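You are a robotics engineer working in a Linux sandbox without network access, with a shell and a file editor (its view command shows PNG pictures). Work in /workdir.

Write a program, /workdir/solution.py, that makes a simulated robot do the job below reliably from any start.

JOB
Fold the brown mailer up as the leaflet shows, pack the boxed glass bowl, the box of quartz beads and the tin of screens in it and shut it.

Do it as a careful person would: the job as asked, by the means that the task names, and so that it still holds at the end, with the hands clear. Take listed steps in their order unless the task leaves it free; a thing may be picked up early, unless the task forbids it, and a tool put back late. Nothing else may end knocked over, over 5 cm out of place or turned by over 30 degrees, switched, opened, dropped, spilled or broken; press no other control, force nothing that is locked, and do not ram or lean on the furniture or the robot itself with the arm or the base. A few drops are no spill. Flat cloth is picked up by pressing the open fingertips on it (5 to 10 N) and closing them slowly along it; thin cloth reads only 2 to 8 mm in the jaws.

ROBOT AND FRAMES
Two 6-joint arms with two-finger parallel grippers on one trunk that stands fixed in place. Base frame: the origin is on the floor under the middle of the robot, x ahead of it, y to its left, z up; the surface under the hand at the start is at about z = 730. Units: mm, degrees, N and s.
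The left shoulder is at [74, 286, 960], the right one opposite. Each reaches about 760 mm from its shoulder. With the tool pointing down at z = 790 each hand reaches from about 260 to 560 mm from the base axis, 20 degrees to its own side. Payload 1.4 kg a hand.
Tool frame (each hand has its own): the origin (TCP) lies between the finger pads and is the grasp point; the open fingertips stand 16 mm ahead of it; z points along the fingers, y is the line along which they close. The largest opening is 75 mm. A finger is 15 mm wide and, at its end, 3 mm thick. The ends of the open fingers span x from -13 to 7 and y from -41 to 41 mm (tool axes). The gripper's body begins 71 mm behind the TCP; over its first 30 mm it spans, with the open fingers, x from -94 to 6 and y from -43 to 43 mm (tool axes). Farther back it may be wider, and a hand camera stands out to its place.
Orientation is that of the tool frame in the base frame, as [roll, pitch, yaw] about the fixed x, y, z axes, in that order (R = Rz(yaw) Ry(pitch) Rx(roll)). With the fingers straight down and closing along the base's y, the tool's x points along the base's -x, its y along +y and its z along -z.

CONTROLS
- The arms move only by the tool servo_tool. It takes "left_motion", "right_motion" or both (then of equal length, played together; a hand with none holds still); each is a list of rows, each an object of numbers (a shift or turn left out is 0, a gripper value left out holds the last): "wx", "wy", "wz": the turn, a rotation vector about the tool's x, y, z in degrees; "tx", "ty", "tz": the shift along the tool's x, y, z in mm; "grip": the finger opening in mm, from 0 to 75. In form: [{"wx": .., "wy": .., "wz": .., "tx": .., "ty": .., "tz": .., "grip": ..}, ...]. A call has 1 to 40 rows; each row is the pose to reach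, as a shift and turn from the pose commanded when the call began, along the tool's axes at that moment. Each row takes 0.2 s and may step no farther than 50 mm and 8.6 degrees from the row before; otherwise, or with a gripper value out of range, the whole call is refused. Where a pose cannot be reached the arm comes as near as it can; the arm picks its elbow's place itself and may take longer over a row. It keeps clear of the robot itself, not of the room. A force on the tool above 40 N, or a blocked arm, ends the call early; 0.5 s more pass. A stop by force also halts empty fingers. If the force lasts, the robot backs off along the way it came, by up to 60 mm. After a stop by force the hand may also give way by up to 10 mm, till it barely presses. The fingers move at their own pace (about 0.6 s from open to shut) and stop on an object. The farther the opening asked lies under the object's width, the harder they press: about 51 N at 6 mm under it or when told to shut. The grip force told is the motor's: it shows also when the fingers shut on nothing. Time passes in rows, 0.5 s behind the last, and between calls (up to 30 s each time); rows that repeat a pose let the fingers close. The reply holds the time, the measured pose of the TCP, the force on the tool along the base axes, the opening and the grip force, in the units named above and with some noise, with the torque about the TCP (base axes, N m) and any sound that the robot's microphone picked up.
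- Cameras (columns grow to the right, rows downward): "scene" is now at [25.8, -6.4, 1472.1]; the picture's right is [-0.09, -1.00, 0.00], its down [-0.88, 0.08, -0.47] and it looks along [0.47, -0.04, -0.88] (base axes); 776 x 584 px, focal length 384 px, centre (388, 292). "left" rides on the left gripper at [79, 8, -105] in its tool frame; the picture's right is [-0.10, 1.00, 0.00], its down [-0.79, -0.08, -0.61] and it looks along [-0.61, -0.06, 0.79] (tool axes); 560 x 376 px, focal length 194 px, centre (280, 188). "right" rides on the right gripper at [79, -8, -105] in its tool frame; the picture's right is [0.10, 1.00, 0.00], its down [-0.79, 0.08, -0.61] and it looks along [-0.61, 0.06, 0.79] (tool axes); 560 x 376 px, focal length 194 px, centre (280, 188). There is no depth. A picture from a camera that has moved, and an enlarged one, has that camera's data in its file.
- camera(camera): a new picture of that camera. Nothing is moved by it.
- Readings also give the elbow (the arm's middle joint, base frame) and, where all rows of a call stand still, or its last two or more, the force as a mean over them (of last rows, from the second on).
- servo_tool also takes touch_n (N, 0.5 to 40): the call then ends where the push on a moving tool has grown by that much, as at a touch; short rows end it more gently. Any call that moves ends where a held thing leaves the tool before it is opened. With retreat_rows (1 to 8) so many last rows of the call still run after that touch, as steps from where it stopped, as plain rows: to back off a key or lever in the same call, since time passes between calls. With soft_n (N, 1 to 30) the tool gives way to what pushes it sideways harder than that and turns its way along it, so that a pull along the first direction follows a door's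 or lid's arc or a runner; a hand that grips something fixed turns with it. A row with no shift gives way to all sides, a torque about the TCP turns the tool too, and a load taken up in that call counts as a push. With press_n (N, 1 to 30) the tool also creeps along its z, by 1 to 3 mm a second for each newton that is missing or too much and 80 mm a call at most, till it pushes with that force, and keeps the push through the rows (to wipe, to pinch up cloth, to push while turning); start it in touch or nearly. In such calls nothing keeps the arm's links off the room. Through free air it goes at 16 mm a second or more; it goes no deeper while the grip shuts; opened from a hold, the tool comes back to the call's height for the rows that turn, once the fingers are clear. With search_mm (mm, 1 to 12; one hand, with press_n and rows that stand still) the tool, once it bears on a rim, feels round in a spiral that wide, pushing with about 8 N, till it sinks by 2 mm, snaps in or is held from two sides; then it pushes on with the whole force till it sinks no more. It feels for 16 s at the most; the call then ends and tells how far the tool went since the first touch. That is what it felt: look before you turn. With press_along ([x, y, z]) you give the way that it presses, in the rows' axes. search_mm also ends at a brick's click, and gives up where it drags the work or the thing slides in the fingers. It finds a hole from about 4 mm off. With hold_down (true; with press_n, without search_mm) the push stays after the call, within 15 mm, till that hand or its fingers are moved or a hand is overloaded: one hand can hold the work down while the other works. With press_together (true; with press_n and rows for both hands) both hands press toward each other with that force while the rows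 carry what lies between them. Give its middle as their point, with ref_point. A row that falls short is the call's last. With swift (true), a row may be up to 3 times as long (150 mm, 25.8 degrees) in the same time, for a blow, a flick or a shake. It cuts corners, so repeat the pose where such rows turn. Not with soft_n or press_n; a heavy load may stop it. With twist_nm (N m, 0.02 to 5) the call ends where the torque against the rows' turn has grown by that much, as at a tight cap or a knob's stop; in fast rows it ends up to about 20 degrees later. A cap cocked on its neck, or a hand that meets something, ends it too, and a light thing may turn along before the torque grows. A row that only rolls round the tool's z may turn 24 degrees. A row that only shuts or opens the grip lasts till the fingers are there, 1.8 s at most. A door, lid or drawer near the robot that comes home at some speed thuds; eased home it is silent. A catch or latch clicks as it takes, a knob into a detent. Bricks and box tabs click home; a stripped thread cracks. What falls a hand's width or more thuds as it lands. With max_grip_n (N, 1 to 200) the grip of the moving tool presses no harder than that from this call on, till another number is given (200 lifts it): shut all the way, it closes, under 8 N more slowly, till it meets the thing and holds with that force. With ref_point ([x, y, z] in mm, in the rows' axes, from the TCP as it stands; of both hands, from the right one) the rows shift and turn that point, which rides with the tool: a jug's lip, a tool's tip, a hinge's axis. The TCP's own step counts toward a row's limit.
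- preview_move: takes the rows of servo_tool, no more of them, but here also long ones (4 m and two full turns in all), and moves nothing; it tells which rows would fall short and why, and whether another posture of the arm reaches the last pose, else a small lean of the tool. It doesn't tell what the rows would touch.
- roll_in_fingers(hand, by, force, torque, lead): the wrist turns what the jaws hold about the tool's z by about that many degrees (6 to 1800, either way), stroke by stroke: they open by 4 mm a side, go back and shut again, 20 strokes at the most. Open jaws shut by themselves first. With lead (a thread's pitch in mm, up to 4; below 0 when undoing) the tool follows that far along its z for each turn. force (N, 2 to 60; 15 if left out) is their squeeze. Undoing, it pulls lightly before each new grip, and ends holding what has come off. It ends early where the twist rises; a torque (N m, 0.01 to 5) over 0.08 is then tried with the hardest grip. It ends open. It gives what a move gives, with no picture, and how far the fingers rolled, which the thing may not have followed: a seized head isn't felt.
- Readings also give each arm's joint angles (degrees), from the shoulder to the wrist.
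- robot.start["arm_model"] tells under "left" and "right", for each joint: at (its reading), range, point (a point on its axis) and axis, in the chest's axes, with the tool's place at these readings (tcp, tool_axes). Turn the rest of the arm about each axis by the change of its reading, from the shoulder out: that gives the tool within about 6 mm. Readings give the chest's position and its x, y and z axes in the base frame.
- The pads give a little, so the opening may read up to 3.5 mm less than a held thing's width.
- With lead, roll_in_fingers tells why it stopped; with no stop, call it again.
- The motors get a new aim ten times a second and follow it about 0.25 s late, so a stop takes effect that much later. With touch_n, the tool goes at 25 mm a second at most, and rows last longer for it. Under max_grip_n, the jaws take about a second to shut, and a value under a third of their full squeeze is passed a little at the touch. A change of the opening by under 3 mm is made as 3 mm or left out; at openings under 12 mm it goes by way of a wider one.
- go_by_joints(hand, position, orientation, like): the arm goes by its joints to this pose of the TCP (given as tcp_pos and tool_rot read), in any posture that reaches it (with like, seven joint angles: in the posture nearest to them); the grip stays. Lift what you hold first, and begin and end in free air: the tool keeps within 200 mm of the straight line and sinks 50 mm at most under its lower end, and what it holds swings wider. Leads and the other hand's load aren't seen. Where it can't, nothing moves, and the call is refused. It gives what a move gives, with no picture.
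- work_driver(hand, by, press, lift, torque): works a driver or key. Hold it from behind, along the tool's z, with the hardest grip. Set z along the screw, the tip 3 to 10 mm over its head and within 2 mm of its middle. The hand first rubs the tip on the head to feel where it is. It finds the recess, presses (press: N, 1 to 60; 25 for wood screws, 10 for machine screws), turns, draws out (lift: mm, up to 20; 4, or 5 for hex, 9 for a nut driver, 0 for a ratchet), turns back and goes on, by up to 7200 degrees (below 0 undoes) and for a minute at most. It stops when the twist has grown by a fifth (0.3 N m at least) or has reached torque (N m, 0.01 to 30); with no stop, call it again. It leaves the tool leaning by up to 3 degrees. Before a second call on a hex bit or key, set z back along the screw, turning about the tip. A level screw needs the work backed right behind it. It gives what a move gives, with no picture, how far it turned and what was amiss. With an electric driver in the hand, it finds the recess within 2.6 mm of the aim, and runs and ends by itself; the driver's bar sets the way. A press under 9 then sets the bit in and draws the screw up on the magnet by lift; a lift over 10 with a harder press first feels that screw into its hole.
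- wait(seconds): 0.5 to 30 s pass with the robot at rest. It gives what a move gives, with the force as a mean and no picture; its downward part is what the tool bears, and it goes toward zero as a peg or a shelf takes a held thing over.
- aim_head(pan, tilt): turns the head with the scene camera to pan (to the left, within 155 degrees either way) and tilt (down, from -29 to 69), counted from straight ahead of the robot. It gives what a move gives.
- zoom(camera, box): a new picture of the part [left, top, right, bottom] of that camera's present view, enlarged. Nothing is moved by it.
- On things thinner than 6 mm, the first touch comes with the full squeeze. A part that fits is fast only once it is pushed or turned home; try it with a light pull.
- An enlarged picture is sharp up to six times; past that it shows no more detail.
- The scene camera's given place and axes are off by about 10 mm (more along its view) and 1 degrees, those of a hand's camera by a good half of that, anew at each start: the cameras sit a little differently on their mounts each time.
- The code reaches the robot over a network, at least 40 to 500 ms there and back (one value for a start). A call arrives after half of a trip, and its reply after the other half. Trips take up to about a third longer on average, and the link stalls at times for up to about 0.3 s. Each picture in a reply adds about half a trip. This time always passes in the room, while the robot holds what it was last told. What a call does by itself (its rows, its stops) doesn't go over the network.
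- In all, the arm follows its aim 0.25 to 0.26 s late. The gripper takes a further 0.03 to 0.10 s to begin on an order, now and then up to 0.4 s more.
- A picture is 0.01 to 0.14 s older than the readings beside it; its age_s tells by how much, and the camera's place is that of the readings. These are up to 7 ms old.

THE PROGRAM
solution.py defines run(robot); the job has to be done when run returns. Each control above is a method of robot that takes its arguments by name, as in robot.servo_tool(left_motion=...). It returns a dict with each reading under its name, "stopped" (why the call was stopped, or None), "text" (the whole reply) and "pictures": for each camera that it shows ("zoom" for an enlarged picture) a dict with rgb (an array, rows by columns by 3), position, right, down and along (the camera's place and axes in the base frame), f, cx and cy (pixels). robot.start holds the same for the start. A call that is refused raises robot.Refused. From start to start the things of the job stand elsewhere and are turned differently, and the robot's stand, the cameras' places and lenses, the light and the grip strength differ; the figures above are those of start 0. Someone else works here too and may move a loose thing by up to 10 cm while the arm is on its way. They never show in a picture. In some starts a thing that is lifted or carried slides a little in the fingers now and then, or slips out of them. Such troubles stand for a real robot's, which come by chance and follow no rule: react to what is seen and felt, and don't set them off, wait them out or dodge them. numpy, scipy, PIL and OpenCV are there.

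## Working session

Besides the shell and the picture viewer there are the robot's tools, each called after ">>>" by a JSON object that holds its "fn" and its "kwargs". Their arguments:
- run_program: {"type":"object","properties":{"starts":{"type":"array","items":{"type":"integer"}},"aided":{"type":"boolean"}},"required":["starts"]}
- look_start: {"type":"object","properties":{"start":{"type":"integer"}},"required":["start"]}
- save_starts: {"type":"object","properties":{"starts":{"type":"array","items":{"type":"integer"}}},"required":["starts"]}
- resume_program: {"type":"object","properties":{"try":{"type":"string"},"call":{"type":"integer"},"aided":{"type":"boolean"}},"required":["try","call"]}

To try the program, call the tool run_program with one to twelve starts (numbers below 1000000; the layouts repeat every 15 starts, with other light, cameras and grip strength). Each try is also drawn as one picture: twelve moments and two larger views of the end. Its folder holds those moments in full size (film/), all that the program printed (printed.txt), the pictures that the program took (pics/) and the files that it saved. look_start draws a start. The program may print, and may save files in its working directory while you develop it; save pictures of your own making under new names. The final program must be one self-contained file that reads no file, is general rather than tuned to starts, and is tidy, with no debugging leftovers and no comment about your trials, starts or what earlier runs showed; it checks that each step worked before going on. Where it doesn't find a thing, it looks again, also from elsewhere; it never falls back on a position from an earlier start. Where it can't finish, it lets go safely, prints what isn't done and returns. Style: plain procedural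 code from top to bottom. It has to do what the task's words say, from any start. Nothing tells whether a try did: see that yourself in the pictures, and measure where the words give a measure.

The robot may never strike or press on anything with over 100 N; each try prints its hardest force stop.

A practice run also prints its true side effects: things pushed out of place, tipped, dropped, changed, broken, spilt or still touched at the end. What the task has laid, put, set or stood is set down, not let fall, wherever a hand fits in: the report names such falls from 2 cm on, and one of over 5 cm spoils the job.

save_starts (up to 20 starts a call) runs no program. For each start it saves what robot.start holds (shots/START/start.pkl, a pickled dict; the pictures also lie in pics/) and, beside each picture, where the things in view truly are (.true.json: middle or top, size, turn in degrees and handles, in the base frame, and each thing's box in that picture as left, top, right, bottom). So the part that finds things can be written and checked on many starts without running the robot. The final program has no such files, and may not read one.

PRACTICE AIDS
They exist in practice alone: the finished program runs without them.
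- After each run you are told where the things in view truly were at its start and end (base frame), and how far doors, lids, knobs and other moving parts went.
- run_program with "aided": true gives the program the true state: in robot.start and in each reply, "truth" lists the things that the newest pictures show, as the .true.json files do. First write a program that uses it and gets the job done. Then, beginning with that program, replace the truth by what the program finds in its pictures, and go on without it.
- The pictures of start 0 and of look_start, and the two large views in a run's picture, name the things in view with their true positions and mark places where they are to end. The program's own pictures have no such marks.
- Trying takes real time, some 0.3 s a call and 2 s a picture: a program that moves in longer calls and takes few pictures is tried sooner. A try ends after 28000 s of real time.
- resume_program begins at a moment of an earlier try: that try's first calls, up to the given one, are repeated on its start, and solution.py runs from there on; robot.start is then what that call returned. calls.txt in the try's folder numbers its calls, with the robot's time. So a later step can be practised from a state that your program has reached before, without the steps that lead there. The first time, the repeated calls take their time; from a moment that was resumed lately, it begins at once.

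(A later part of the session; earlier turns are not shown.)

```bash
cd /workdir; sed -n 1,330p src/70_steps.py
```

```text
# ---------------------------------------------------------------------------------------------- holds and grips

def fingertip(point, towards, tilt, camera):
    """Shut fingers with their lowest corner at a point."""
    R = lean(towards, tilt, camera)
    return pose(R, point, tip=vec(.5 - 5 * np.clip(R[2, 0] * 10, -1, 1), -2 * np.clip(R[2, 1] * 10, -1, 1), 16))


def pushing(p, *force):
    return p._replace(force=vec(*force))


def hold_down(hand, p, weight):
    travel(hand, shifted(p, (0, 0, 67)))
    go(hand, shifted(p, (0, 0, 9)), p)
    go(hand, pushing(p, 0, 0, -weight), step=5)


def lift_off(hand, p, height=67):
    go(hand, shifted(p, (0, 0, 2)), shifted(p, (0, 0, 7)), step=6)
    go(hand, shifted(p, (0, 0, height)))


def floor_hold(hand, y):
    s = SIDE[hand]
    return fingertip((-10, s * y, CARD), s * 122, 24, s * 92)


def check_grip(hand, what):
    if jaws(hand) < .8:
        raise Trouble(f'the {hand} hand missed the {what}')


def lid_grip(back, width, hand_angle=None, tipped=np.eye(4)):
    """The left hand on the lid's left edge, with the back wall at an angle."""
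    R = astride(fold({'back': hand_angle or back})['lid'], (0, 0), 40, -1, width).frame[:3, :3]
    return pose(tipped[:3, :3] @ R, put(tipped, on_panel('lid', {'back': back}, (205, 84), -CARD / 2)), width)


def take_lid(back):
    now = S.angles['back']
    back = max(back, now)
    travel('left', shifted(lid_grip(now, 50, back), (0, 70, 20)))
    go('left', lid_grip(now, 50, back))
    go('left', lid_grip(now, 30, back), lid_grip(back - 2, 20, back), *[lid_grip(back, 0)] * 3, step=8)
    check_grip('left', 'lid')
    return back


def leave_lid(back):
    go('left', *[lid_grip(back, width, max(back, 86)) for width in (0, 20, 45, 45)])
    go('left', shifted(lid_grip(back, 45, max(back, 86)), (0, 70, 20)))


def wall_grip(hand, width, rise=0):
    """The jaws over a side wall from above."""
    return pose(lean(180, 16, 180), (-28, SIDE[hand] * 94.7, 24 + rise), width)


def tuck_grip(hand, tuck, width):
    s = SIDE[hand]
    return astride(fold({**S.angles, 'tuck': tuck})['tuck'], (279, s * 60), s * 55, -s, width)


def take_tuck(hand):
    p = tuck_grip(hand, S.angles['tuck'], 40)
    travel(hand, drawn_back(p, 62))
    go(hand, p)
    go(hand, *[p._replace(width=0)] * 3)
    check_grip(hand, 'tuck flap')


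def leave_tuck(hand, tuck):
    p = tuck_grip(hand, tuck, 30)
    go(hand, p, p, p, drawn_back(p, 60))


# ---------------------------------------------------------------------------------------------- placing the mailer

FOLDING_PLACE, PACKING_PLACE = vec(405, 115, 0), vec(415, 10, 0)


def places_between(start, goal, count):
    return [on_table(*place) for place in np.linspace(start, goal, count)]


def leaflet_room(place, poses):
    """How far the mailer that lies so, and the right arm in these poses, stay from the leaflet."""
    box = on_table(*place)
    arms = [arm_balls('right', true_arm('right', joints_for('right', p, box)), p.width) for p in poses]
    return min([leaflet_gap(mailer_dots(box, S.angles)[::9]).min()]
               + [(leaflet_gap(balls[:, :3]) - balls[:, 3]).min() for balls in arms])


def working_place(wanted, poses=(), apron=18):
    """The place nearest to the wanted one that lies short of the leaflet, with so much table before its floor."""
    def cost(place):
        overhang = apron - depth_in(S.table, put(on_table(*place), [(-61.5, 0, 0)]))[0]
        return (np.linalg.norm((place - wanted) * (1, 1, 2)) + 9 * max(0, overhang)
                + 5 * max(0, 20 - leaflet_room(place, poses)))

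    return min((wanted + (x, 0, yaw) for x in range(-40, 51, 5) for yaw in (0, -4, -8, -12)), key=cost)


def prising_room(place):
    """Above 0 where both hands can raise the back wall of the blank that lies so."""
    box = on_table(*place)
    pushes = [pad_push(0, 7), wing_push(6, 14), pushing(wing_push(80), *3 * WING_PUSH), wing_push(135)]
    return min(leaflet_gap(put(box, OUTLINE[::3])).min() - 12,
               depth_in(S.table, put(box, [(-28, -70, 0), (235, 120, 0)])).min() - 20,
               min(joint_room(ideal_joints('left', p, box)) for p in pushes) - 5,
               joint_room(ideal_joints('right', BLANK_HOLD, box)) - 7,
               place[0] - 325, place[1] - 95, 2 * (place[2] + 8), 2 * (36 - place[2]))


def prising_place():
    """Where to slide the blank next; where the leaflet bars the straight way, a place part of the way there."""
    now = place_of(S.box)
    least_gap = min(12, leaflet_gap(put(S.box, OUTLINE)).min() - 3)
    places = [vec(*p) for p in itertools.product(range(340, 451, 10), range(120, 281, 15), {now[2], *range(0, 31, 6)})]
    places.sort(key=lambda p: np.linalg.norm((p - (362, 150, 8)) * (1, .5, 2)) + np.linalg.norm(p - now) / 3
                + 60 * (p[2] != now[2]))
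    for wanted in (9, 5, 1, -np.inf):
        for place in places:
            if prising_room(place) > wanted and all(leaflet_gap(put(box, OUTLINE[::3])).min() > least_gap
                                                    for box in places_between(now, place, 8)):
                return place
    raise Trouble('there is no room to raise the back wall')


def slide_presses(hand, spots, width, boxes):
    """Upright fingers on those spots of the blank that the hand can follow over the table."""
    tree, found = cKDTree([(0, 0, 0)]), []
    for spot in spots:
        if depth_in(S.table, [put(box, (*spot, 0)) for box in boxes]).min() > 12 + width / 2:
            poses = [pose(lean(0, 0, camera), (*spot, CARD), width) for camera in range(0, 360, 20)]
            for p in poses:
                joints = [ideal_joints(hand, p, box) for box in boxes]
                room = min(map(joint_room, joints))
                if room > 4 and all(spare_room(hand, q, width, tree, np.zeros((1, 4)))[2:].min() > 0 for q in joints):
                    found.append((room, p, [arm_balls(hand, true_arm(hand, q), width)[::4] for q in joints]))
    return found


def slide_blank():
    """Presses on the flat blank and slides it: with the left hand to shift it, with both hands to turn it."""
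    now, goal = place_of(S.box), prising_place()
    presses, weight = None, 8
    if abs(goal[2] - now[2]) > 3:
        boxes, spots = places_between(now, goal, 3), [(-20, 130), (-20, 195), (-95, 60), (-95, 122), (93, 60)]
        pairs = [(min(np.linalg.norm((a.frame - b.frame)[:, 3]), 270) / 8 + min(room, other, 15), a, b)
                 for room, a, left in slide_presses('left', spots, 0, boxes)
                 for other, b, right in slide_presses('right', np.multiply(spots, (1, -1)), 0, boxes)[::2]
                 if np.linalg.norm((a.frame - b.frame)[:, 3]) > 170 and min(map(gap_between, left, right)) > 45]
        presses = pairs and dict(zip(HANDS, max(pairs, key=lambda pair: pair[0])[1:]))
    if not presses:
        goal[2], weight = now[2], 12
        choices = slide_presses('left', [(20, 0), (-20, 50), (93, 30)], 75, places_between(now, goal, 3))
        if not choices:
            raise Trouble('the blank is out of reach')
        presses = {'left': max(choices, key=lambda choice: choice[0])[1]}
        park('right')
    for hand, p in presses.items():
        travel(hand, shifted(p, (0, 0, 35)))
        go(hand, shifted(p, (0, 0, 7)), pushing(p, 0, 0, -weight), step=7)
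    boxes, paths = places_between(now, goal, 12), {hand: [] for hand in presses}
    for (hand, p), (box, after) in itertools.product(presses.items(), zip(boxes, boxes[1:])):
        way = after[:3, :3].T @ unit(put(after @ p.frame, TIP) - put(box @ p.frame, TIP))
        paths[hand].append(command_for(hand, pushing(p, *weight * (.85 * way - UP)), after))
    play(paths, 7)
    S.box = boxes[-1]
    for hand, p in presses.items():
        go(hand, pushing(p, 0, 0, -weight / 2), shifted(p, (0, 0, 5)), shifted(p, (0, 0, 35)), step=7)


def carry(goal, back, end_back):
    """Draws the mailer over the table by its lid."""
    boxes = places_between(place_of(S.box), goal, 8)
    play({'left': [command_for('left', pushing(lid_grip(angle, 0), 0, 0, -1.5), box)
                   for angle, box in zip(np.linspace(back, end_back, 8), boxes)]}, 12)
    S.box = boxes[-1]


def move_mailer(goal):
    back = take_lid(76)
    carry(goal, back, back)
    leave_lid(back)


def lies_at(goal, poses):
    now = place_of(S.box)
    offset = vec(min(now[0] - goal[0], max(0, now[0] - 447)), *(now - goal)[1:])
    return np.linalg.norm(offset / (17, 24, 7)) < 1 and leaflet_room(now, poses) > 10


# ---------------------------------------------------------------------------------------------- walls and ears

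WING_PUSH = vec(-.945, -.326, 0)  # square to the far edge of the lid's left wing
BLANK_HOLD = fingertip((-28, -70, CARD), -124, 52, -57)


def wing_push(back, gap=0, rise=0):
    """The left fingertips against the far edge of the lid's left wing."""
    point = on_panel('left wing', {'back': back}, (227, 115), -CARD / 2) - WING_PUSH * (2.5 + gap)
    towards = ramp(back, 35, 134, 80, 90)
    return pose(lean(towards, ramp(back, 35, 27, 135, 38), towards), point + UP * (rise - 1.5), tip=vec(7, 0, 16))


def pad_push(back, gap=0, rise=0):
    """The pad of the open left hand's far finger against the same edge, its lowest corner first."""
    point = on_panel('left wing', {'back': back}, (230.6, 105), -CARD / 2) - WING_PUSH * (2 + gap)
    return pose(lean(97, 28, 118), point + UP * (rise - 1.5), 75, tip=vec(7, 37.5, 16))


def prise_lid(force):
    """Lifts the lid by friction on its edge. Too hard a push would crease the lid instead of the back wall."""
    go('left', pad_push(0, 7, 8), pushing(pad_push(0, 7), 0, 0, -4), step=12)
    go('left', pushing(pad_push(0), *force * WING_PUSH - 3 * UP), step=7)
    go('left', *[pushing(pad_push(a), *force * WING_PUSH) for a in range(2, 37, 2)], step=7)
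    held = miss_of('left', pad_push(36)) @ WING_PUSH < 12
    if held:
        wait(3)
    go('left', pad_push(36, 0, 6), pad_push(36, 14, 6), pad_push(0, 14, 45))
    return held


def break_back_crease():
    """Leaves the lid off the table, so that a finger fits under it."""
    holds = [fingertip((20, y, CARD), -118, 45, -85) for y in (44, 15, -15, -45)]
    hold = next((p for p in holds if joint_room(ideal_joints('right', p, S.box)) > 7), BLANK_HOLD)
    hold_down('right', hold, 12)
    go('right', pushing(hold, *-2 * WING_PUSH - 12 * UP), step=6)
    travel('left', pad_push(0, 7, 40))
    broken = any(prise_lid(force) for force in (6.2, 6.6, 7, 7.4))
    lift_off('right', hold)
    if not broken:
        raise Trouble('the finger slipped off the lid')
    S.angles['back'] = 7


def raise_back_wall():
    def push(a):
        return pushing(wing_push(a, 0, -15), *WING_PUSH * ramp(a, 30, 6, 60, 3, 135, 1.3) - UP * ramp(a, 90, 0, 135, 1.3))

    if S.angles['back'] < 5:
        break_back_crease()
    start = max(6, S.angles['back'] - 9)
    hold_down('right', BLANK_HOLD, 12)
    travel('left', shifted(wing_push(start, 14, -12), (25, 40, 25)))
    go('left', wing_push(start, 14, -12))
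    go('left', push(start), step=5)
    go('left', *map(push, np.arange(start + 3, 135, 4)), step=10)
    wait(9)
    go('left', *[wing_push(a, 0, -15) for a in range(130, 60, -10)], shifted(wing_push(70, 5), (10, 70, 20)))
    S.angles['back'] = 80
    lift_off('right', BLANK_HOLD)


def break_front_crease():
    """Holds the front wall flat and tips the rest of the mailer over it, so that the wall then stands off the table."""
    def tipping(a):
        return lid_grip(ramp(a, 0, 84, 40, 70), 0, tipped=turn_about(vec(-61.5, 0, CARD / 2), (0, -a, 0)))

    carry(working_place(FOLDING_PLACE, apron=50), take_lid(76), 84)
    look()
    hold = fingertip((-73, -10, CARD), -125, 45, -110)
    hold_down('right', hold, 12)
    go('left', *[pushing(tipping(a), *rotation((0, -a, 0)) @ (-1, 0, 2.5)) for a in np.linspace(3, 50, 14)], step=7)
    wait(7)
    go('left', tipping(40), tipping(32), tipping(26), step=9)
    lift_off('right', hold, 12)
    go('right', shifted(hold, (-30, -70, 72)))
    go('left', tipping(16), tipping(8), tipping(0), step=9)
    leave_lid(82)
    S.angles['front'] = 18


def raise_front_wall():
    start = S.angles['front']

    def push(a, gap=0, rise=0):
        lap = ramp(a, 20, min(20, 63 * sind(start) - 5), 90, 11)
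        under_edge = on_panel('front', {'front': a}, (-124.3, -62)) + (-2.5 - gap, 0, rise - lap)
        on_face = on_panel('front', {'front': a}, (-111, -62), 1.5 + gap)
        return pose(lean(-118, 34, -85), under_edge + (on_face - under_edge) * ramp(a, 90, 0, 120, 1), tip=vec(7, 0, 16))

    def pressing(a):
        return pushing(push(a), ramp(a, 20, 3, 45, 4, 90, 4, 130, 3, 146, 4), 0,
                       ramp(a, 20, 1.5, 90, 0, 130, -4, 146, -12))

    hold = fingertip((7, -9, CARD), 124, 28, 150)
    travel('right', push(start, 12, 70))
    hold_down('left', hold, 13)
    go('right', push(start, 12, 20), push(start, 12))
    go('right', *map(pressing, np.r_[np.arange(start, 130, 6), 132, 135, 138, 141, 144, 147, 150]), step=4)
    wait(11)
    go('right', *map(push, range(140, 70, -10)), push(75, 10), shifted(push(75, 10), (0, -30, 50)), step=12)
    S.angles['front'] = 85
    stand_by('right')
    lift_off('left', hold)


def ear_push(hand, wall, a, gap=0, force=0):
    """The fingertips low on the outer face of an ear that stands at an angle."""
    s, name = SIDE[hand], f'{hand} {wall} ear'
    leans = {'front': ((95, 54, 120), (92, 50, 110), (88, 45, 100)),
             'back': ((95, 55, 140), (95, 52, 100), (105, 50, 85))}
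    towards, tilt, camera = [np.interp(a, (0, 65, 130), values) for values in zip(*leans[wall])]
    angles = {**S.angles, name: a}
    normal = fold(angles)[name][:3, 2]
    point = on_panel(name, angles, (75 if wall == 'back' else -74, s * ramp(a, 0, 142, 130, 136)), 3)
    return pose(lean(s * towards, tilt, s * camera), point - gap * unit(normal * (1, 1, 0)), force=normal * force)


def fold_ears(hand):
    """Pushes those ears of one side in that still stand out, well past square because they spring back."""
    s, hold, push = SIDE[hand], floor_hold(OTHER[hand], 20), functools.partial(ear_push, hand)
    hold_down(OTHER[hand], hold, 13)
    for wall in ('front', 'back'):
        start = S.angles[f'{hand} {wall} ear']
        if start < 66:
            travel(hand, shifted(push(wall, start, 15), (0, s * 60, 50)))
            go(hand, push(wall, start, 15))
            go(hand, *[push(wall, a, 0, 2) for a in np.linspace(start, 145, 14)], step=6)
            wait(5)
            go(hand, *[push(wall, a) for a in (125, 105, 85, 65)], push(wall, 55, 7))
            go(hand, shifted(push(wall, 55, 7), (0, s * 70, 50)))
            S.angles[f'{hand} {wall} ear'] = 80
    lift_off(OTHER[hand], hold)
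```

```bash
cd /workdir; sed -n 331,661p src/70_steps.py
```

```text
# ---------------------------------------------------------------------------------------------- side walls

def break_side_crease(hand):
    """Holds one side wall flat and tips the mailer over it by its front wall."""
    s, other, front = SIDE[hand], OTHER[hand], S.angles['front']

    def grip(a, wall, width):
        tipped = turn_about(vec(0, s * 98, CARD / 2), (-s * a, 0, 0))
        point = on_panel('front', {'front': wall}, (-102, -s * 55), -CARD / 2)
        return pose(tipped[:3, :3] @ lean(-s * 90, 44, -s * 90), put(tipped, point), width)

    hold, clear = fingertip((-10, s * 128, CARD), s * 92, 52, s * 160), shifted(grip(0, front, 36), (0, -s * 40, 50))
    hold_down(hand, hold, 11)
    travel(other, clear)
    go(other, grip(0, front, 36))
    go(other, grip(0, front + 3, 20), *[grip(0, 85, 0)] * 3)
    check_grip(other, 'front wall')
    go(other, *[pushing(grip(a, 85, 0), *rotation((-s * a, 0, 0)) @ (0, s, 1.5)) for a in range(3, 37, 3)], step=7)
    wait(5)
    go(other, *[grip(a, 85, 0) for a in (30, 22, 16)], step=9)
    lift_off(hand, hold, 22)
    go(hand, shifted(hold, (0, s * 60, 82)))
    go(other, grip(8, 85, 0), grip(0, 85, 0), grip(0, front + 3, 20), *[grip(0, front, 36)] * 2, step=9)
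    go(other, clear)
    S.angles[f'{hand} outer'] = 16


def side_angles(hand, outer, roll):
    return {f'{hand} outer': outer, f'{hand} top': roll / 2, f'{hand} inner': roll / 2}


def roll_of(hand):
    return S.angles[f'{hand} top'] + S.angles[f'{hand} inner']


def roll_side_wall(hand):
    """Raises the outer wall with one finger and rolls the inner wall over the ears, opening the jaws around both."""
    s, start, rolled = SIDE[hand], S.angles[f'{hand} outer'], roll_of(hand)

    def push(outer, roll, along, width=0, off=3, force=0):
        angles, total = side_angles(hand, outer, roll), outer + roll
        R = lean(s * ramp(total, 20, 90, 90, 125, 150, 155, 200, 180), ramp(total, 15, 45, 90, 27, 150, 19, 200, 16),
                 s * ramp(total, 0, 150, 90, 180))
        point = on_panel(f'{hand} inner', angles, (ramp(total, 30, -10, 80, -28), s * (168.3 + along)), off)
        return pose(R, point, width, fold(angles)[f'{hand} inner'][:3, 2] * force,
                    vec(0, np.sign(-s * R[1, 1]) * width / 2, 16))

    if rolled < 30:
        travel(hand, push(start + 20, 0, 100))
        go(hand, push(start, 0, 82, 0, 12), push(start, 0, 50, 0, 12), step=12)
        go(hand, *[push(a, 0, ramp(a, 20, 50, 60, 25), 0, 3, 1.5) for a in np.linspace(start, 86, 11)],
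           push(86, 8, 45, 10, 4, 1.5), step=6)
        rolled = 10
    else:
        travel(hand, push(start, rolled, 45, 70, 40))
        go(hand, push(start, rolled, 45, 70, 6), push(91, rolled, 45, 70, 4), step=8)
    go(hand, *[push(91, roll, 45, ramp(roll, 10, 10, 55, 70), ramp(roll, 0, 4, 90, 1), 3)
               for roll in np.arange(rolled, 121, 10)],
       *[push(90, roll, 45, ramp(roll, 120, 70, 140, 45, 155, 32), 0) for roll in (130, 140, 148, 155)], step=5)


def seat_side_wall(hand):
    """Squeezes the double wall flat and presses it down, so that its tabs go into the slots."""
    for _ in range(4):
        go(hand, *[wall_grip(hand, 26, 6)] * 2, *[wall_grip(hand, 0, 8)] * 6, step=5, max_grip_n=200)
        if jaws(hand) < 10.5:
            break
    go(hand, *[wall_grip(hand, 0, 8)] * 5, max_grip_n=6)
    go(hand, *[wall_grip(hand, 0, rise) for rise in (6, 4, 2, 0, -2, -2)])
    go(hand, *[wall_grip(hand, 30, 2)] * 4, max_grip_n=200)
    go(hand, shifted(wall_grip(hand, 30), (-15, 0, 70)))
    S.angles.update(side_angles(hand, 89.5, 180))


def press_side_wall(hand):
    p = pose(lean(180, 15, SIDE[hand] * 100), (-15, SIDE[hand] * 93, 66))
    travel(hand, shifted(p, (-10, 0, 25)))
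    go(hand, shifted(p, (0, 0, 6)), step=12)
    go(hand, pushing(p, 0, 0, -8), pushing(p, 0, 0, -20), pushing(p, 0, 0, -20), step=3)
    go(hand, p, shifted(p, (-20, 0, 34)), step=15)


def close_right_side():
    """The left hand keeps the back wall upright and the mailer down meanwhile."""
    hold = floor_hold('right', 10)
    hold_down('right', hold, 13)
    take_lid(88)
    go('left', pushing(lid_grip(93, 0), 0, 0, -6), step=6)
    S.angles['back'] = 90
    lift_off('right', hold, 17)
    go('right', shifted(hold, (-25, -60, 127)))
    roll_side_wall('right')
    seat_side_wall('right')
    press_side_wall('right')
    leave_lid(90)


def close_left_side():
    """The right hand holds the mailer by its finished side meanwhile."""
    above = shifted(wall_grip('right', 30), (-15, 0, 70))
    travel('right', above)
    go('right', wall_grip('right', 30, 4))
    go('right', *[wall_grip('right', 0, 4)] * 3)
    go('right', pushing(wall_grip('right', 0, 4), 0, 0, -8), step=5)
    roll_side_wall('left')
    seat_side_wall('left')
    go('right', *[wall_grip('right', 30, 4)] * 4, above)
    stand_by('right')
    press_side_wall('left')


# ---------------------------------------------------------------------------------------------- packing

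Grip = namedtuple('Grip', 'turn tilt size')  # turn: of the hand's lean from the item's length; size: between the jaws


def item_pose(place, grip, height, width):
    """The right hand over an item's place, `height` above where it takes it from the table."""
    x, y, yaw = place_of(inverse(S.box) @ on_table(*place))
    return pose(lean(yaw + grip.turn, grip.tilt, yaw + grip.turn), (x, y, 13 + height), width, tip=vec(0, 0, 8))


def opening_for(grip):
    return min(75, grip.size + 26)


def room_at_item(name, place, grip, tree):
    p = item_pose(place, grip, 0, opening_for(grip))
    joints = [ideal_joints('right', shifted(p, (0, 0, rise)), S.box) for rise in (0, 60)]
    room = spare_room('right', joints[0], p.width, tree, present_balls('left')) + (12, 40, 12, 0, 0, 0)
    return min(*room, *[joint_room(q) - 4 for q in joints], (p.width - grip.size) / 2)


def best_grip(name):
    item, tree = ITEMS[name], obstacle_tree(name)
    turns = range(0, 360, 30 if item.length == item.width else 90)
    grips = [Grip(turn, tilt, item.length if turn % 180 else item.width) for turn in turns for tilt in (22, 30, 40, 50)]
    return max(grips, key=lambda grip: (min(room_at_item(name, S.items[name], grip, tree), 9) - grip.tilt / 4
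                                        - 9 * (grip.size > item.width)))


def in_mailer(name):
    corners = put(inverse(S.box) @ on_table(*S.items[name]), np.insert(item_outline(name), 2, 0, axis=1))
    return (np.abs(corners[:, :2]) < (63, 91)).all()


def apart(name, a, b):
    """How far an item's ends lie apart between two of its places."""
    item = ITEMS[name]
    return np.linalg.norm((a - b)[:2]) + abs(sind(a[2] - b[2])) * (item.length - item.width) * 3


def hover_over(name):
    """Brings the right hand over an item and has a last look from there, in case the item has been moved."""
    place, confirmed = find_item(name), False
    for _ in range(4):
        grip = best_grip(name)
        travel('right', item_pose(place, grip, 80 if in_mailer(name) else 55, opening_for(grip)))
        seen = item_in(hand_view('right'), name, place)
        if seen is not None and apart(name, seen, place) < (26 if confirmed else 13):
            return vec(*(.7 * seen + .3 * place)[:2], place[2]), grip
        if confirmed:
            return place, grip
        stand_by('right')
        before, place = place, find_item(name)
        confirmed = apart(name, before, place) < 4
    raise Trouble(f'the {name} is not where it was seen')


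def pick_up(name):
    place, grip = hover_over(name)
    low = CARD * in_mailer(name)
    rim = item_pose(place, grip, low + ITEMS[name].height - 13, opening_for(grip))
    go('right', shifted(rim, (0, 0, 14)), rim, rim, step=12)
    if miss_of('right', rim)[2] > 4.5:
        raise Trouble(f'the fingers came down on the {name}')
    go('right', item_pose(place, grip, low, opening_for(grip)), step=6)
    go('right', *[item_pose(place, grip, low, 0)] * 2, max_grip_n=25)
    if jaws('right') < 10:
        raise Trouble(f'the right hand missed the {name}')
    S.carried = name
    go('right', item_pose(place, grip, 85 if low else 28, 0), step=12)
    return grip


def check_carried():
    if jaws('right') < 10:
        name, S.carried = S.carried, None
        S.items[name] = vec(*(S.box @ tool_now('right'))[:2, 3], 0)
        raise Trouble(f'the {name} slipped out')


def put_down(place, grip, floor, height):
    """Carries the held item over a place at `height`, and sets it down on a floor that high."""
    check_carried()
    travel('right', item_pose(place, grip, height, 0))
    check_carried()
    go('right', item_pose(place, grip, floor + 12, 0), item_pose(place, grip, floor + 1, 0), step=9)
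    go('right', item_pose(place, grip, floor - 1, 0))
    check_carried()
    width = min(75, jaws('right') + 9)
    go('right', *[item_pose(place, grip, floor, width)] * 3, max_grip_n=200)
    S.items[S.carried], S.carried = place, None
    go('right', item_pose(place, grip, floor + 26, width), item_pose(place, grip, max(height, 55), width), step=14)


def in_the_way(place):
    """Whether an item there would meet the mailer or the right hand during the folding."""
    return place[1] > FOLDING_PLACE[1] - 355


def set_aside(name, grip):
    """Sets the held item down to the right, turned so that it can be taken by its long sides."""
    tree, towards = obstacle_tree(name), 255 if grip.size > ITEMS[name].width else 180
    spots = [vec(x, y, towards - grip.turn) for x in range(260, 561, 15) for y in range(-500, -150, 10)]
    spots = [spot for spot in spots if not in_the_way(spot + (0, 12, 0)) and depth_in(S.table, [spot])[0] > 42
             and leaflet_gap([(*spot[:2], TABLE)])[0] > 55]
    if not spots:
        put_down(S.items[name], grip, 0, 28)
        raise Trouble(f'there is no room to set the {name} aside')

    def cost(spot):
        nearest = min([np.linalg.norm((spot - place)[:2]) for other, place in S.items.items() if other != name] + [110])
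        return np.linalg.norm((spot - S.items[name])[:2]) / 4 + abs(spot[0] - 390) / 4 - 3 * nearest

    spots = sorted(spots, key=cost)[:40]
    put_down(max(spots, key=lambda spot: min(room_at_item(name, spot, grip, tree), 5)), grip, 0, 28)


def pack(name):
    """The tin goes in the middle and the boxes to its sides, with their length from front to back."""
    grip = pick_up(name)
    if grip.size > ITEMS[name].width:
        set_aside(name, grip)
        stand_by('right')
        grip = pick_up(name)
    put_down(place_of(S.box @ rigid(rotation((0, 0, 180 - grip.turn)), (-5, ITEMS[name].berth, 0))), grip, CARD, 88)


def packed(name, lenient=True):
    """Whether an item lies in the mailer, and unless lenient so that it leaves room for the others."""
    y = put(inverse(S.box), (*find_item(name)[:2], TABLE))[1]
    return in_mailer(name) and (lenient or abs(y - ITEMS[name].berth) < (15 if ITEMS[name].berth else 7))


# ---------------------------------------------------------------------------------------------- the lid

def fold_wing(hand):
    """Twists a wing past square, then slides the open jaws over wing and lid to fold it nearly flat."""
    s, name = SIDE[hand], f'{hand} wing'

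    def grip(a, width=0):
        return astride(fold({**S.angles, name: a})[name], (200, s * 116), s * 45, s, width)

    def pinch(y, width, behind):
        return astride(fold(S.angles)['lid'], (189, s * y), s * 68, s, width, off=width / 2 - behind - CARD / 2)

    take_tuck(OTHER[hand])
    start = S.angles[name]
    if start < 58:
        travel(hand, drawn_back(grip(start, 40), 62))
        go(hand, grip(start, 40))
        go(hand, *[grip(start)] * 3)
        check_grip(hand, 'wing')
        go(hand, *map(grip, np.linspace(start, 120, 13)[1:]))
        wait(4)
        go(hand, *map(grip, (108, 95, 82, 70)), *[grip(70, 24)] * 3, drawn_back(grip(70, 24), 65))
        S.angles[name] = 70
    travel(hand, pinch(135, 52, 9))
    go(hand, pinch(105, 52, 9))
    go(hand, *[pushing(pinch(*stop), 0, -s * 3, 0)
               for stop in ((85, 48, 8), (72, 41, 6), (62, 33, 4), (50, 27, 2), (37, 27, 2))], step=5)
    wait(10)
    go(hand, pinch(40, 36, 3), pinch(46, 48, 5), pinch(54, 60, 7), *[pinch(62, 75, 9)] * 2, step=8)
    go(hand, pinch(135, 75, 9), step=15)
    S.angles[name] = 90
    leave_tuck(OTHER[hand], S.angles['tuck'])


def fold_tuck():
    def steady(width):
        return pose(lean(180, 42, 180), (-18, -94.7, 42), width)

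    take_tuck('left')
    travel('right', shifted(steady(30), (-50, 0, 60)))
    go('right', steady(30))
    go('right', *[steady(0)] * 3, pushing(steady(0), 0, 0, -5))
    go('left', *[pushing(tuck_grip('left', a, 0), 2, 0, 0) for a in np.linspace(S.angles['tuck'], 84, 15)[1:]])
    wait(9)
    go('left', *[tuck_grip('left', a, 0) for a in (75, 65, 55)])
    leave_tuck('left', 55)
    S.angles['tuck'] = 48
    go('right', *[steady(30)] * 3, shifted(steady(30), (-50, 0, 60)))


def shut_lid():
    """Pinches lid and tuck flap to a V, leads the flap in behind the front wall and presses the lid home."""
    lid, tuck = S.angles['lid'], S.angles['tuck']

    def jaw_line(roll):
        return vec(cosd(roll), 0, -sind(roll))

    def pinch(lid, tuck, wider=0):
        angles, roll = {**S.angles, 'lid': lid, 'tuck': tuck}, ramp(lid, 30, 0, 72, -30)
        on_tuck, on_lid = on_panel('tuck', angles, (284, 20)), on_panel('lid', angles, (204, 20))
        normal = fold(angles)['lid'][:3, 2]
        width = min(75, (on_lid - on_tuck) @ normal / (jaw_line(roll) @ normal) + wider)
        R = rotation((0, roll, 0)) @ lean(90, ramp(lid, 10, 30, 55, 12), 90)
        return pose(R, on_tuck + jaw_line(roll) * width / 2, width, tip=vec(4, 0, 16))

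    def press(lid, roll, width, force=4):
        R = rotation((0, roll, 0)) @ lean(90, 12, 90)
        return pose(R, on_panel('lid', {**S.angles, 'lid': lid}, (196, 20)), width, -force * UP,
                    vec(4, 0, 16) + R.T @ jaw_line(roll) * width / 2)

    travel('left', shifted(pinch(lid, tuck, 16), (0, 0, 30)))
    go('left', shifted(pinch(lid, tuck, 12), (0, 0, 3)), step=8)
    stops = [(lid, a) for a in np.linspace(tuck, 112, 10)[1:]]
    stops += [(a, ramp(a, 45, 112, 58, 114)) for a in np.linspace(lid, 72, 18)[1:]]
    go('left', *[pushing(pinch(a, b, ramp(b, 50, 12, 110, 0)), 0, 0, ramp(a, 24, -5, 45, -3)) for a, b in stops], step=5)
    S.angles.update(lid=40, tuck=70)
    if miss_of('left', pinch(72, 114))[2] > 14:
        raise Trouble('the lid does not go down')
    go('left', *[press(72 + 4 * t, 20 * t - 30, ramp(t, 0, pinch(72, 114).width, 1, 75)) for t in np.linspace(0, 1, 9)],
       press(80, -3, 75), press(85, 5, 75), press(90, 5, 75), press(91, 5, 75, 10), step=4)
    wait(14)
    go('left', press(90, 5, 75, 0), shifted(press(90, 5, 75), (0, 0, 70)))
    S.angles.update(lid=90, tuck=90)
```

```bash
cd /workdir; cat src/50_survey.py src/55_calib.py
```

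```text
# ---------------------------------------------------------------------------------------------- pictures

MAP_STEP, MAP_CORNER, MAP_SIZE = 3, vec(120, -720), (310, 500)
Leaflet = namedtuple('Leaflet', 'frame width')


def given_camera(picture):
    return rigid(np.array([picture['right'], picture['down'], picture['along']]).T, picture['position'])


def develop(picture, camera):
    """A picture with its colours balanced on the mat and sorted into card and mat."""
    rgb = cv2.GaussianBlur(picture['rgb'].astype('f4'), (0, 0), .8) + 4
    red, blue = np.log(rgb[..., 0] / rgb[..., 1]), np.log(rgb[..., 2] / rgb[..., 1])
    green = (red < -.12) & (red > -.42) & (blue < -.02) & (blue > -.35)
    if green.mean() > .01:
        red_cast, blue_cast = np.median(red[green]) + .23, np.median(blue[green]) + .14
        rgb = rgb / np.exp([red_cast, 0, blue_cast]).astype('f4')
        red, blue = red - red_cast, blue - blue_cast
    return SimpleNamespace(rgb=rgb, red=red, blue=blue, camera=camera, given=given_camera(picture), f=picture['f'],
                           centre=vec(picture['cx'], picture['cy']) - .5,
                           card=((red > .08) & (blue < -.12) & (blue > -.62)).astype('f4'),
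                           mat=((red < -.12) & (red > -.45) & (blue < 0)).astype('f4'))


def project(view, points, camera=None):
    camera = view.camera if camera is None else camera
    local = (np.asarray(points, float) - camera[:3, 3]) @ camera[:3, :3]
    return local[..., :2] / np.maximum(local[..., 2:], 1) * view.f + view.centre


def back_project(view, pixels, z):
    rays = np.insert((np.asarray(pixels, float) - view.centre) / view.f, 2, 1, axis=-1) @ view.camera[:3, :3].T
    return view.camera[:3, 3] + rays * (z - view.camera[2, 3]) / rays[..., 2:]


def sample(image, pixels, outside=0):
    return map_coordinates(image, [pixels[..., 1], pixels[..., 0]], order=1, cval=outside)


def scene_view():
    picture = call('camera', camera='scene')['pictures']['scene']
    S.overview = develop(picture, S.scene_error @ given_camera(picture))
    return S.overview


def close_view(points):
    """An enlarged picture of the head camera that holds these points."""
    pixels = project(S.overview, points, S.scene_error @ S.overview.given)
    size = vec(*S.overview.card.shape[::-1])
    span = size * np.clip((np.ptp(pixels, axis=0) / size).max(), 1 / 6, 1)
    corner = np.clip((pixels.min(axis=0) + pixels.max(axis=0) - span) / 2, 0, size - span)
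    picture = call('zoom', camera='scene', box=[*map(float, corner), *map(float, corner + span)])['pictures']['zoom']
    return develop(picture, S.scene_error @ given_camera(picture))


def hand_picture(hand, picture):
    view = develop(picture, None)
    view.joints = read_joints(hand)
    view.mount = inverse(arm_at(hand, view.joints).tool) @ view.given
    view.camera = true_arm(hand, view.joints).tool @ view.mount @ nudge(S.error[hand][12:])
    return view


def hand_view(hand):
    wait(.5)
    return hand_picture(hand, call('camera', camera=hand)['pictures'][hand])


def table_map(view, image):
    """The image as seen from straight above: rows go along x, columns along y."""
    cells = np.indices(MAP_SIZE).transpose(1, 2, 0) * MAP_STEP + MAP_CORNER
    return sample(image, project(view, np.insert(cells, 2, TABLE, axis=-1)))


def map_points(mask):
    return np.float32(np.argwhere(mask) * MAP_STEP + MAP_CORNER)


def largest_patch(mask):
    count, labels, stats, _ = cv2.connectedComponentsWithStats(mask.astype('u1'))
    return labels == 1 + stats[1:, cv2.CC_STAT_AREA].argmax() if count > 1 else mask


def opened(mask, size):
    return cv2.morphologyEx(mask.astype('u1'), cv2.MORPH_OPEN, np.ones((size, size), 'u1')) > 0


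# ---------------------------------------------------------------------------------------------- the room

def find_table(view):
    mat = opened(table_map(view, view.mat) > .5, 3)
    if mat.sum() * MAP_STEP ** 2 < 1e5:
        raise Trouble('the table is not in view')
    return cv2.boxPoints(cv2.minAreaRect(map_points(mat)))


def find_leaflet(view):
    """The large pale sheet on the table; its frame lies at the middle of its front edge."""
    brightness = view.rgb[..., 1]
    pale = (brightness > 1.35 * np.median(brightness[view.mat > 0])) & (np.abs(view.red) < .09)
    table = np.zeros(MAP_SIZE, 'u1')
    cv2.fillPoly(table, [np.int32((S.table - MAP_CORNER) / MAP_STEP)[:, ::-1]], 1)
    mask = (table_map(view, pale.astype('f4')) > .5) & (cv2.erode(table, np.ones((9, 9), 'u1')) > 0)
    patch = largest_patch(cv2.morphologyEx(mask.astype('u1'), cv2.MORPH_CLOSE, np.ones((3, 3), 'u1')))
    if patch.sum() * MAP_STEP ** 2 < 8e3:
        raise Trouble('the leaflet is not in view')
    points = map_points(patch)
    foot = max((((points @ heading(a)[:2] < (points @ heading(a)[:2]).min() + 9).sum(), a) for a in range(-40, 41)))[1]
    along = put(inverse(on_table(0, 0, foot)), np.insert(points, 2, TABLE, axis=1))
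    edge = along[along[:, 0] < along[:, 0].min() + 25]
    left, width = edge[:, 1].max() + MAP_STEP, max(420, np.ptp(edge[:, 1]))
    return Leaflet(on_table(0, 0, foot) @ rigid(shift=(edge[:, 0].min() - MAP_STEP, left - width / 2, 0)), width)


def find_blank(view):
    """Slides the blank's shape over the table, turned every way."""
    evidence = cv2.resize(table_map(view, view.card - view.mat), None, fx=.5, fy=.5, interpolation=cv2.INTER_AREA)
    step, reach = 2 * MAP_STEP, 60
    evidence = cv2.copyMakeBorder(evidence, reach, reach, reach, reach, cv2.BORDER_CONSTANT)
    best = (-np.inf,)
    for yaw in range(-180, 180, 2):
        shape = np.zeros((2 * reach + 1,) * 2, 'u1')
        for panel in PANELS.values():
            corners = np.array(panel.outline) @ rotation((0, 0, yaw))[:2, :2].T / step + reach
            cv2.fillPoly(shape, [np.int32(corners[:, ::-1] * 16)], 1, shift=4)
        template = 2 * np.float32(shape) - cv2.dilate(shape, np.ones((7, 7), 'u1'))
        _, score, _, (column, row) = cv2.minMaxLoc(cv2.matchTemplate(evidence, template, cv2.TM_CCORR))
        best = max(best, (score / np.abs(template).sum(), row, column, yaw))
    if best[0] < .4:
        raise Trouble('the flat mailer is not in view')
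    return on_table(*(vec(*best[1:3]) * step + MAP_CORNER + MAP_STEP / 2), best[3])


def picture_normals(view, points, along, outward, camera=None):
    """Where edge points lie in the picture, and the edges' outward normals there."""
    pixels = project(view, points, camera)
    tangent = project(view, points + along, camera) - pixels
    normals = tangent[:, ::-1] * (1, -1) / (np.linalg.norm(tangent, axis=1, keepdims=True) + 1e-9)
    return pixels, normals * np.sign(((project(view, points + outward, camera) - pixels) * normals).sum(1))[:, None]


def card_ends(view, pixels, normals, reach):
    """How far along each normal card gives way to the mat, and whether it does."""
    offsets = np.arange(-reach - 3, reach + 3.01, .5)
    line = pixels[:, None] + offsets[:, None] * normals[:, None]
    warmth = sample(view.rgb[..., 0] - view.rgb[..., 2], line, np.nan)
    fall = np.nan_to_num(warmth[:, :-2] - warmth[:, 2:])
    i, each = fall[:, 5:-5].argmax(axis=1) + 5, np.arange(len(pixels))
    a, b, c = fall[each, i - 1], fall[each, i], fall[each, i + 1]
    red = sample(view.red, line)
    found = ((b > 3) & (b >= a) & (b >= c) & (red[each, i - 5] > .03)
             & (red[each, np.minimum(i + 8, len(offsets) - 1)] < -.1))
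    return offsets[i + 1] + .25 * (a - c) / np.minimum(a - 2 * b + c, -1e-3), found


def camera_from_blank(view, reaches=(14, 9, 6, 3, 3)):
    """The camera's pose as the flat blank's outline tells it, or None where too little of that is seen."""
    points, outward = put(S.box, OUTLINE), OUTLINE_NORMALS @ S.box[:3, :3].T
    along = np.cross(outward, UP)

    def agreement(camera):
        inside, outside = project(view, points - 6 * outward, camera), project(view, points + 6 * outward, camera)
        return (sample(view.card, inside) * sample(view.mat, outside)).sum()

    camera = max((view.camera @ rigid(rotation(turn)) for turn in itertools.product((0, -3, 3, -6, 6), repeat=3)),
                 key=agreement)
    middle = points.mean(axis=0)
    for reach in reaches:
        pixels, normals = picture_normals(view, points, along, outward, camera)
        offsets, found = card_ends(view, pixels, normals, reach)
        found &= (points - camera[:3, 3]) @ camera[:3, 2] > 20
        if found.sum() < 60:
            return None
        targets = (pixels + offsets[:, None] * normals)[found]

        def misses(change):
            seen = project(view, points[found], nudge(change, middle) @ camera)
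            return np.r_[((seen - targets) * normals[found]).sum(axis=1), change * .01]

        fit = least_squares(misses, np.zeros(6), loss='cauchy', f_scale=reach / 6)
        camera = nudge(fit.x, middle) @ camera
    good = np.abs(fit.fun[:-6]) < 1 + view.f / 1500
    return camera if good.sum() > 110 and good.mean() > .7 else None


# ---------------------------------------------------------------------------------------------- calibration

USUAL_ERROR = vec(0, .1, .25, 0, 0, 0, 0, 0, -1.3, 0, -1, 0, 0, 0, 0, 0, 0, 0)
ERROR_SPREAD = vec(.4, .45, .45, 2, 1.6, 2.5, 6, 3, 2, .3, .4, .2, 3.5, 4, 6, .5, .5, .5)
SEEN_TIP = vec(5.5, 0, 16)  # the point of the shut fingers that stands highest in the hand's picture


def tip_pixel(views):
    """Where the shut fingertips end in a hand's pictures, or None if they never stood before card."""
    u, v = project(views[0], SEEN_TIP, views[0].mount).astype(int)
    warmth = np.max([view.rgb[..., 0] - view.rgb[..., 2] for view in views], axis=0)[v - 35:v + 35, u - 25:u + 25]
    warmth = cv2.resize(warmth, None, fx=8, fy=8, interpolation=cv2.INTER_CUBIC)
    behind, finger = np.median(warmth[:80]), np.percentile(warmth[-80:], 10)
    patch = largest_patch(warmth < (behind + finger) / 2)
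    top = patch.any(axis=1).argmax()
    if behind - finger < 15 or not 100 < top < 460:
        return None
    return vec(u - 25 + (np.nonzero(patch[top + 8:top + 32])[1].mean() + .5) / 8 - .5, v - 35 + top / 8 - .5)


def fit_errors():
    """Fits both arms' errors, and the head camera's place beside them, to the hands' pictures of the blank."""
    tips = {hand: tip_pixel(views) if len(views) > 3 else None for hand, views in S.views.items()}
    middle = S.box[:3, 3]

    def world_change(values):
        return nudge(vec(values[0], values[1], 0, 0, 0, values[2]), middle)

    @functools.lru_cache(16)
    def hand_misses(hand, values):
        error = S.error[hand] = vec(*values[3:])
        misses = []
        for view in S.views[hand]:
            tool = true_arm(hand, view.joints).tool
            change = world_change(values) @ view.camera @ inverse(tool @ view.mount @ nudge(error[12:]))
            misses += [put(change, put(tool, TIP)) - put(tool, TIP), 5 * rotation_vector(change[:3, :3])]
        if tips[hand] is not None:
            view = S.views[hand][0]
            misses.append((project(view, SEEN_TIP, view.mount @ nudge(error[12:])) - tips[hand]) * (2, 1.5))
        misses = np.concatenate(misses + [[0]])
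        return np.r_[(error - USUAL_ERROR) / ERROR_SPREAD * .6, misses / np.sqrt((1 + np.hypot(1, misses)) / 2)]

    def all_misses(values):
        return np.r_[values[:3] / (40, 40, 3), hand_misses('left', tuple(values[:21])),
                     hand_misses('right', (*values[:3], *values[21:]))]

    values = least_squares(all_misses, np.r_[0, 0, 0, S.error['left'], S.error['right']], method='lm', ftol=1e-4).x
    S.error = {'left': values[3:21], 'right': values[21:]}
    change = world_change(values)
    for view in S.views['left'] + S.views['right']:
        view.camera = change @ view.camera
    S.scene_error, S.box = change @ S.scene_error, change @ S.box
    S.table = put(change, np.insert(S.table, 2, 0, axis=1))[:, :2]
    S.leaflet = Leaflet(change @ S.leaflet.frame, S.leaflet.width)
    S.items = {name: place_of(change @ on_table(*place)) for name, place in S.items.items()}


def viewpoints(hand, lowest):
    """Poses, with their joint angles, from which the hand's camera sees much of the blank."""
    random = np.random.default_rng(len(S.views[hand]))
    tree, others, view = obstacle_tree(), present_balls(OTHER[hand]), S.start_view[hand]
    found = []
    for _ in range(4000):
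        point = vec(*random.uniform((-200, -330), (200, 200)), lowest + random.uniform(0, 70))
        p = pose(lean(random.uniform(0, 360), random.uniform(0, 55), random.uniform(0, 360)), point)
        if joint_room(joints_of(hand, S.box @ p.frame)) < 12:
            continue
        camera = p.frame @ view.mount
        pixels = project(view, OUTLINE, camera)
        seen = (np.abs(pixels - view.centre) < view.centre - 15).all(axis=1)
        seen &= (pixels[:, 1] < view.centre[1] + np.abs(pixels[:, 0] - view.centre[0]) - 40)
        seen &= np.linalg.norm(OUTLINE - camera[:3, 3], axis=1) < lowest + 350
        q = joints_for(hand, p)
        if seen.sum() > 210 and spare_room(hand, q, 0, tree, others).min() > lowest / 6:
            found.append((p, q))
        if len(found) == 40:
            break
    return found


def view_blank(hand, count, lowest):
    """Adds pictures of the flat blank from postures as unlike each other as can be."""
    choices, goal = viewpoints(hand, lowest), len(S.views[hand]) + count
    for _ in range(3):
        taken, tour = [view.joints for view in S.views[hand]], []
        while choices and len(taken) < goal:
            distances = cdist([q for _, q in choices], taken or [read_joints(hand)]).min(axis=1)
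            tour.append(choices.pop(distances.argmax() if taken else distances.argmin()))
            taken.append(tour[-1][1])
        while tour:
            travel(hand, tour.pop(cdist([q for _, q in tour], [read_joints(hand)]).argmin())[0])
            view = hand_view(hand)
            view.camera = camera_from_blank(view)
            if view.camera is not None:
                S.views[hand].append(view)
    if not S.views[hand]:
        raise Trouble(f"the {hand} hand's camera does not find the blank")
    fit_errors()


def survey():
    """Finds the table, the leaflet and the flat blank, and sets the head camera right by the blank."""
    for hand in HANDS:
        swing(hand, [read_joints(hand), joints_of(hand, parked(hand))], 0)
        renew_aim(hand)
    for pan, tilt in ((4, 58), (16, 54), (-8, 62)):
        call('aim_head', pan=pan, tilt=tilt)
        try:
            S.scene_error = np.eye(4)
            view = scene_view()
            S.box = find_blank(view)
            close = close_view(put(S.box, OUTLINE * 1.15))
            camera = camera_from_blank(close, (20, 12, 6, 4, 4))
            if camera is None:
                continue
            S.scene_error = camera @ inverse(close.given)
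            view.camera = S.scene_error @ view.given
            S.table = find_table(view)
            S.leaflet = find_leaflet(view)
            return
        except Trouble:
            continue
    raise Trouble('the flat mailer and its leaflet were not found')


def calibrate(count):
    for hand in HANDS:
        if not S.views[hand]:
            view_blank(hand, 1, 130)
        view_blank(hand, count, 35)
        stand_by(hand)
```

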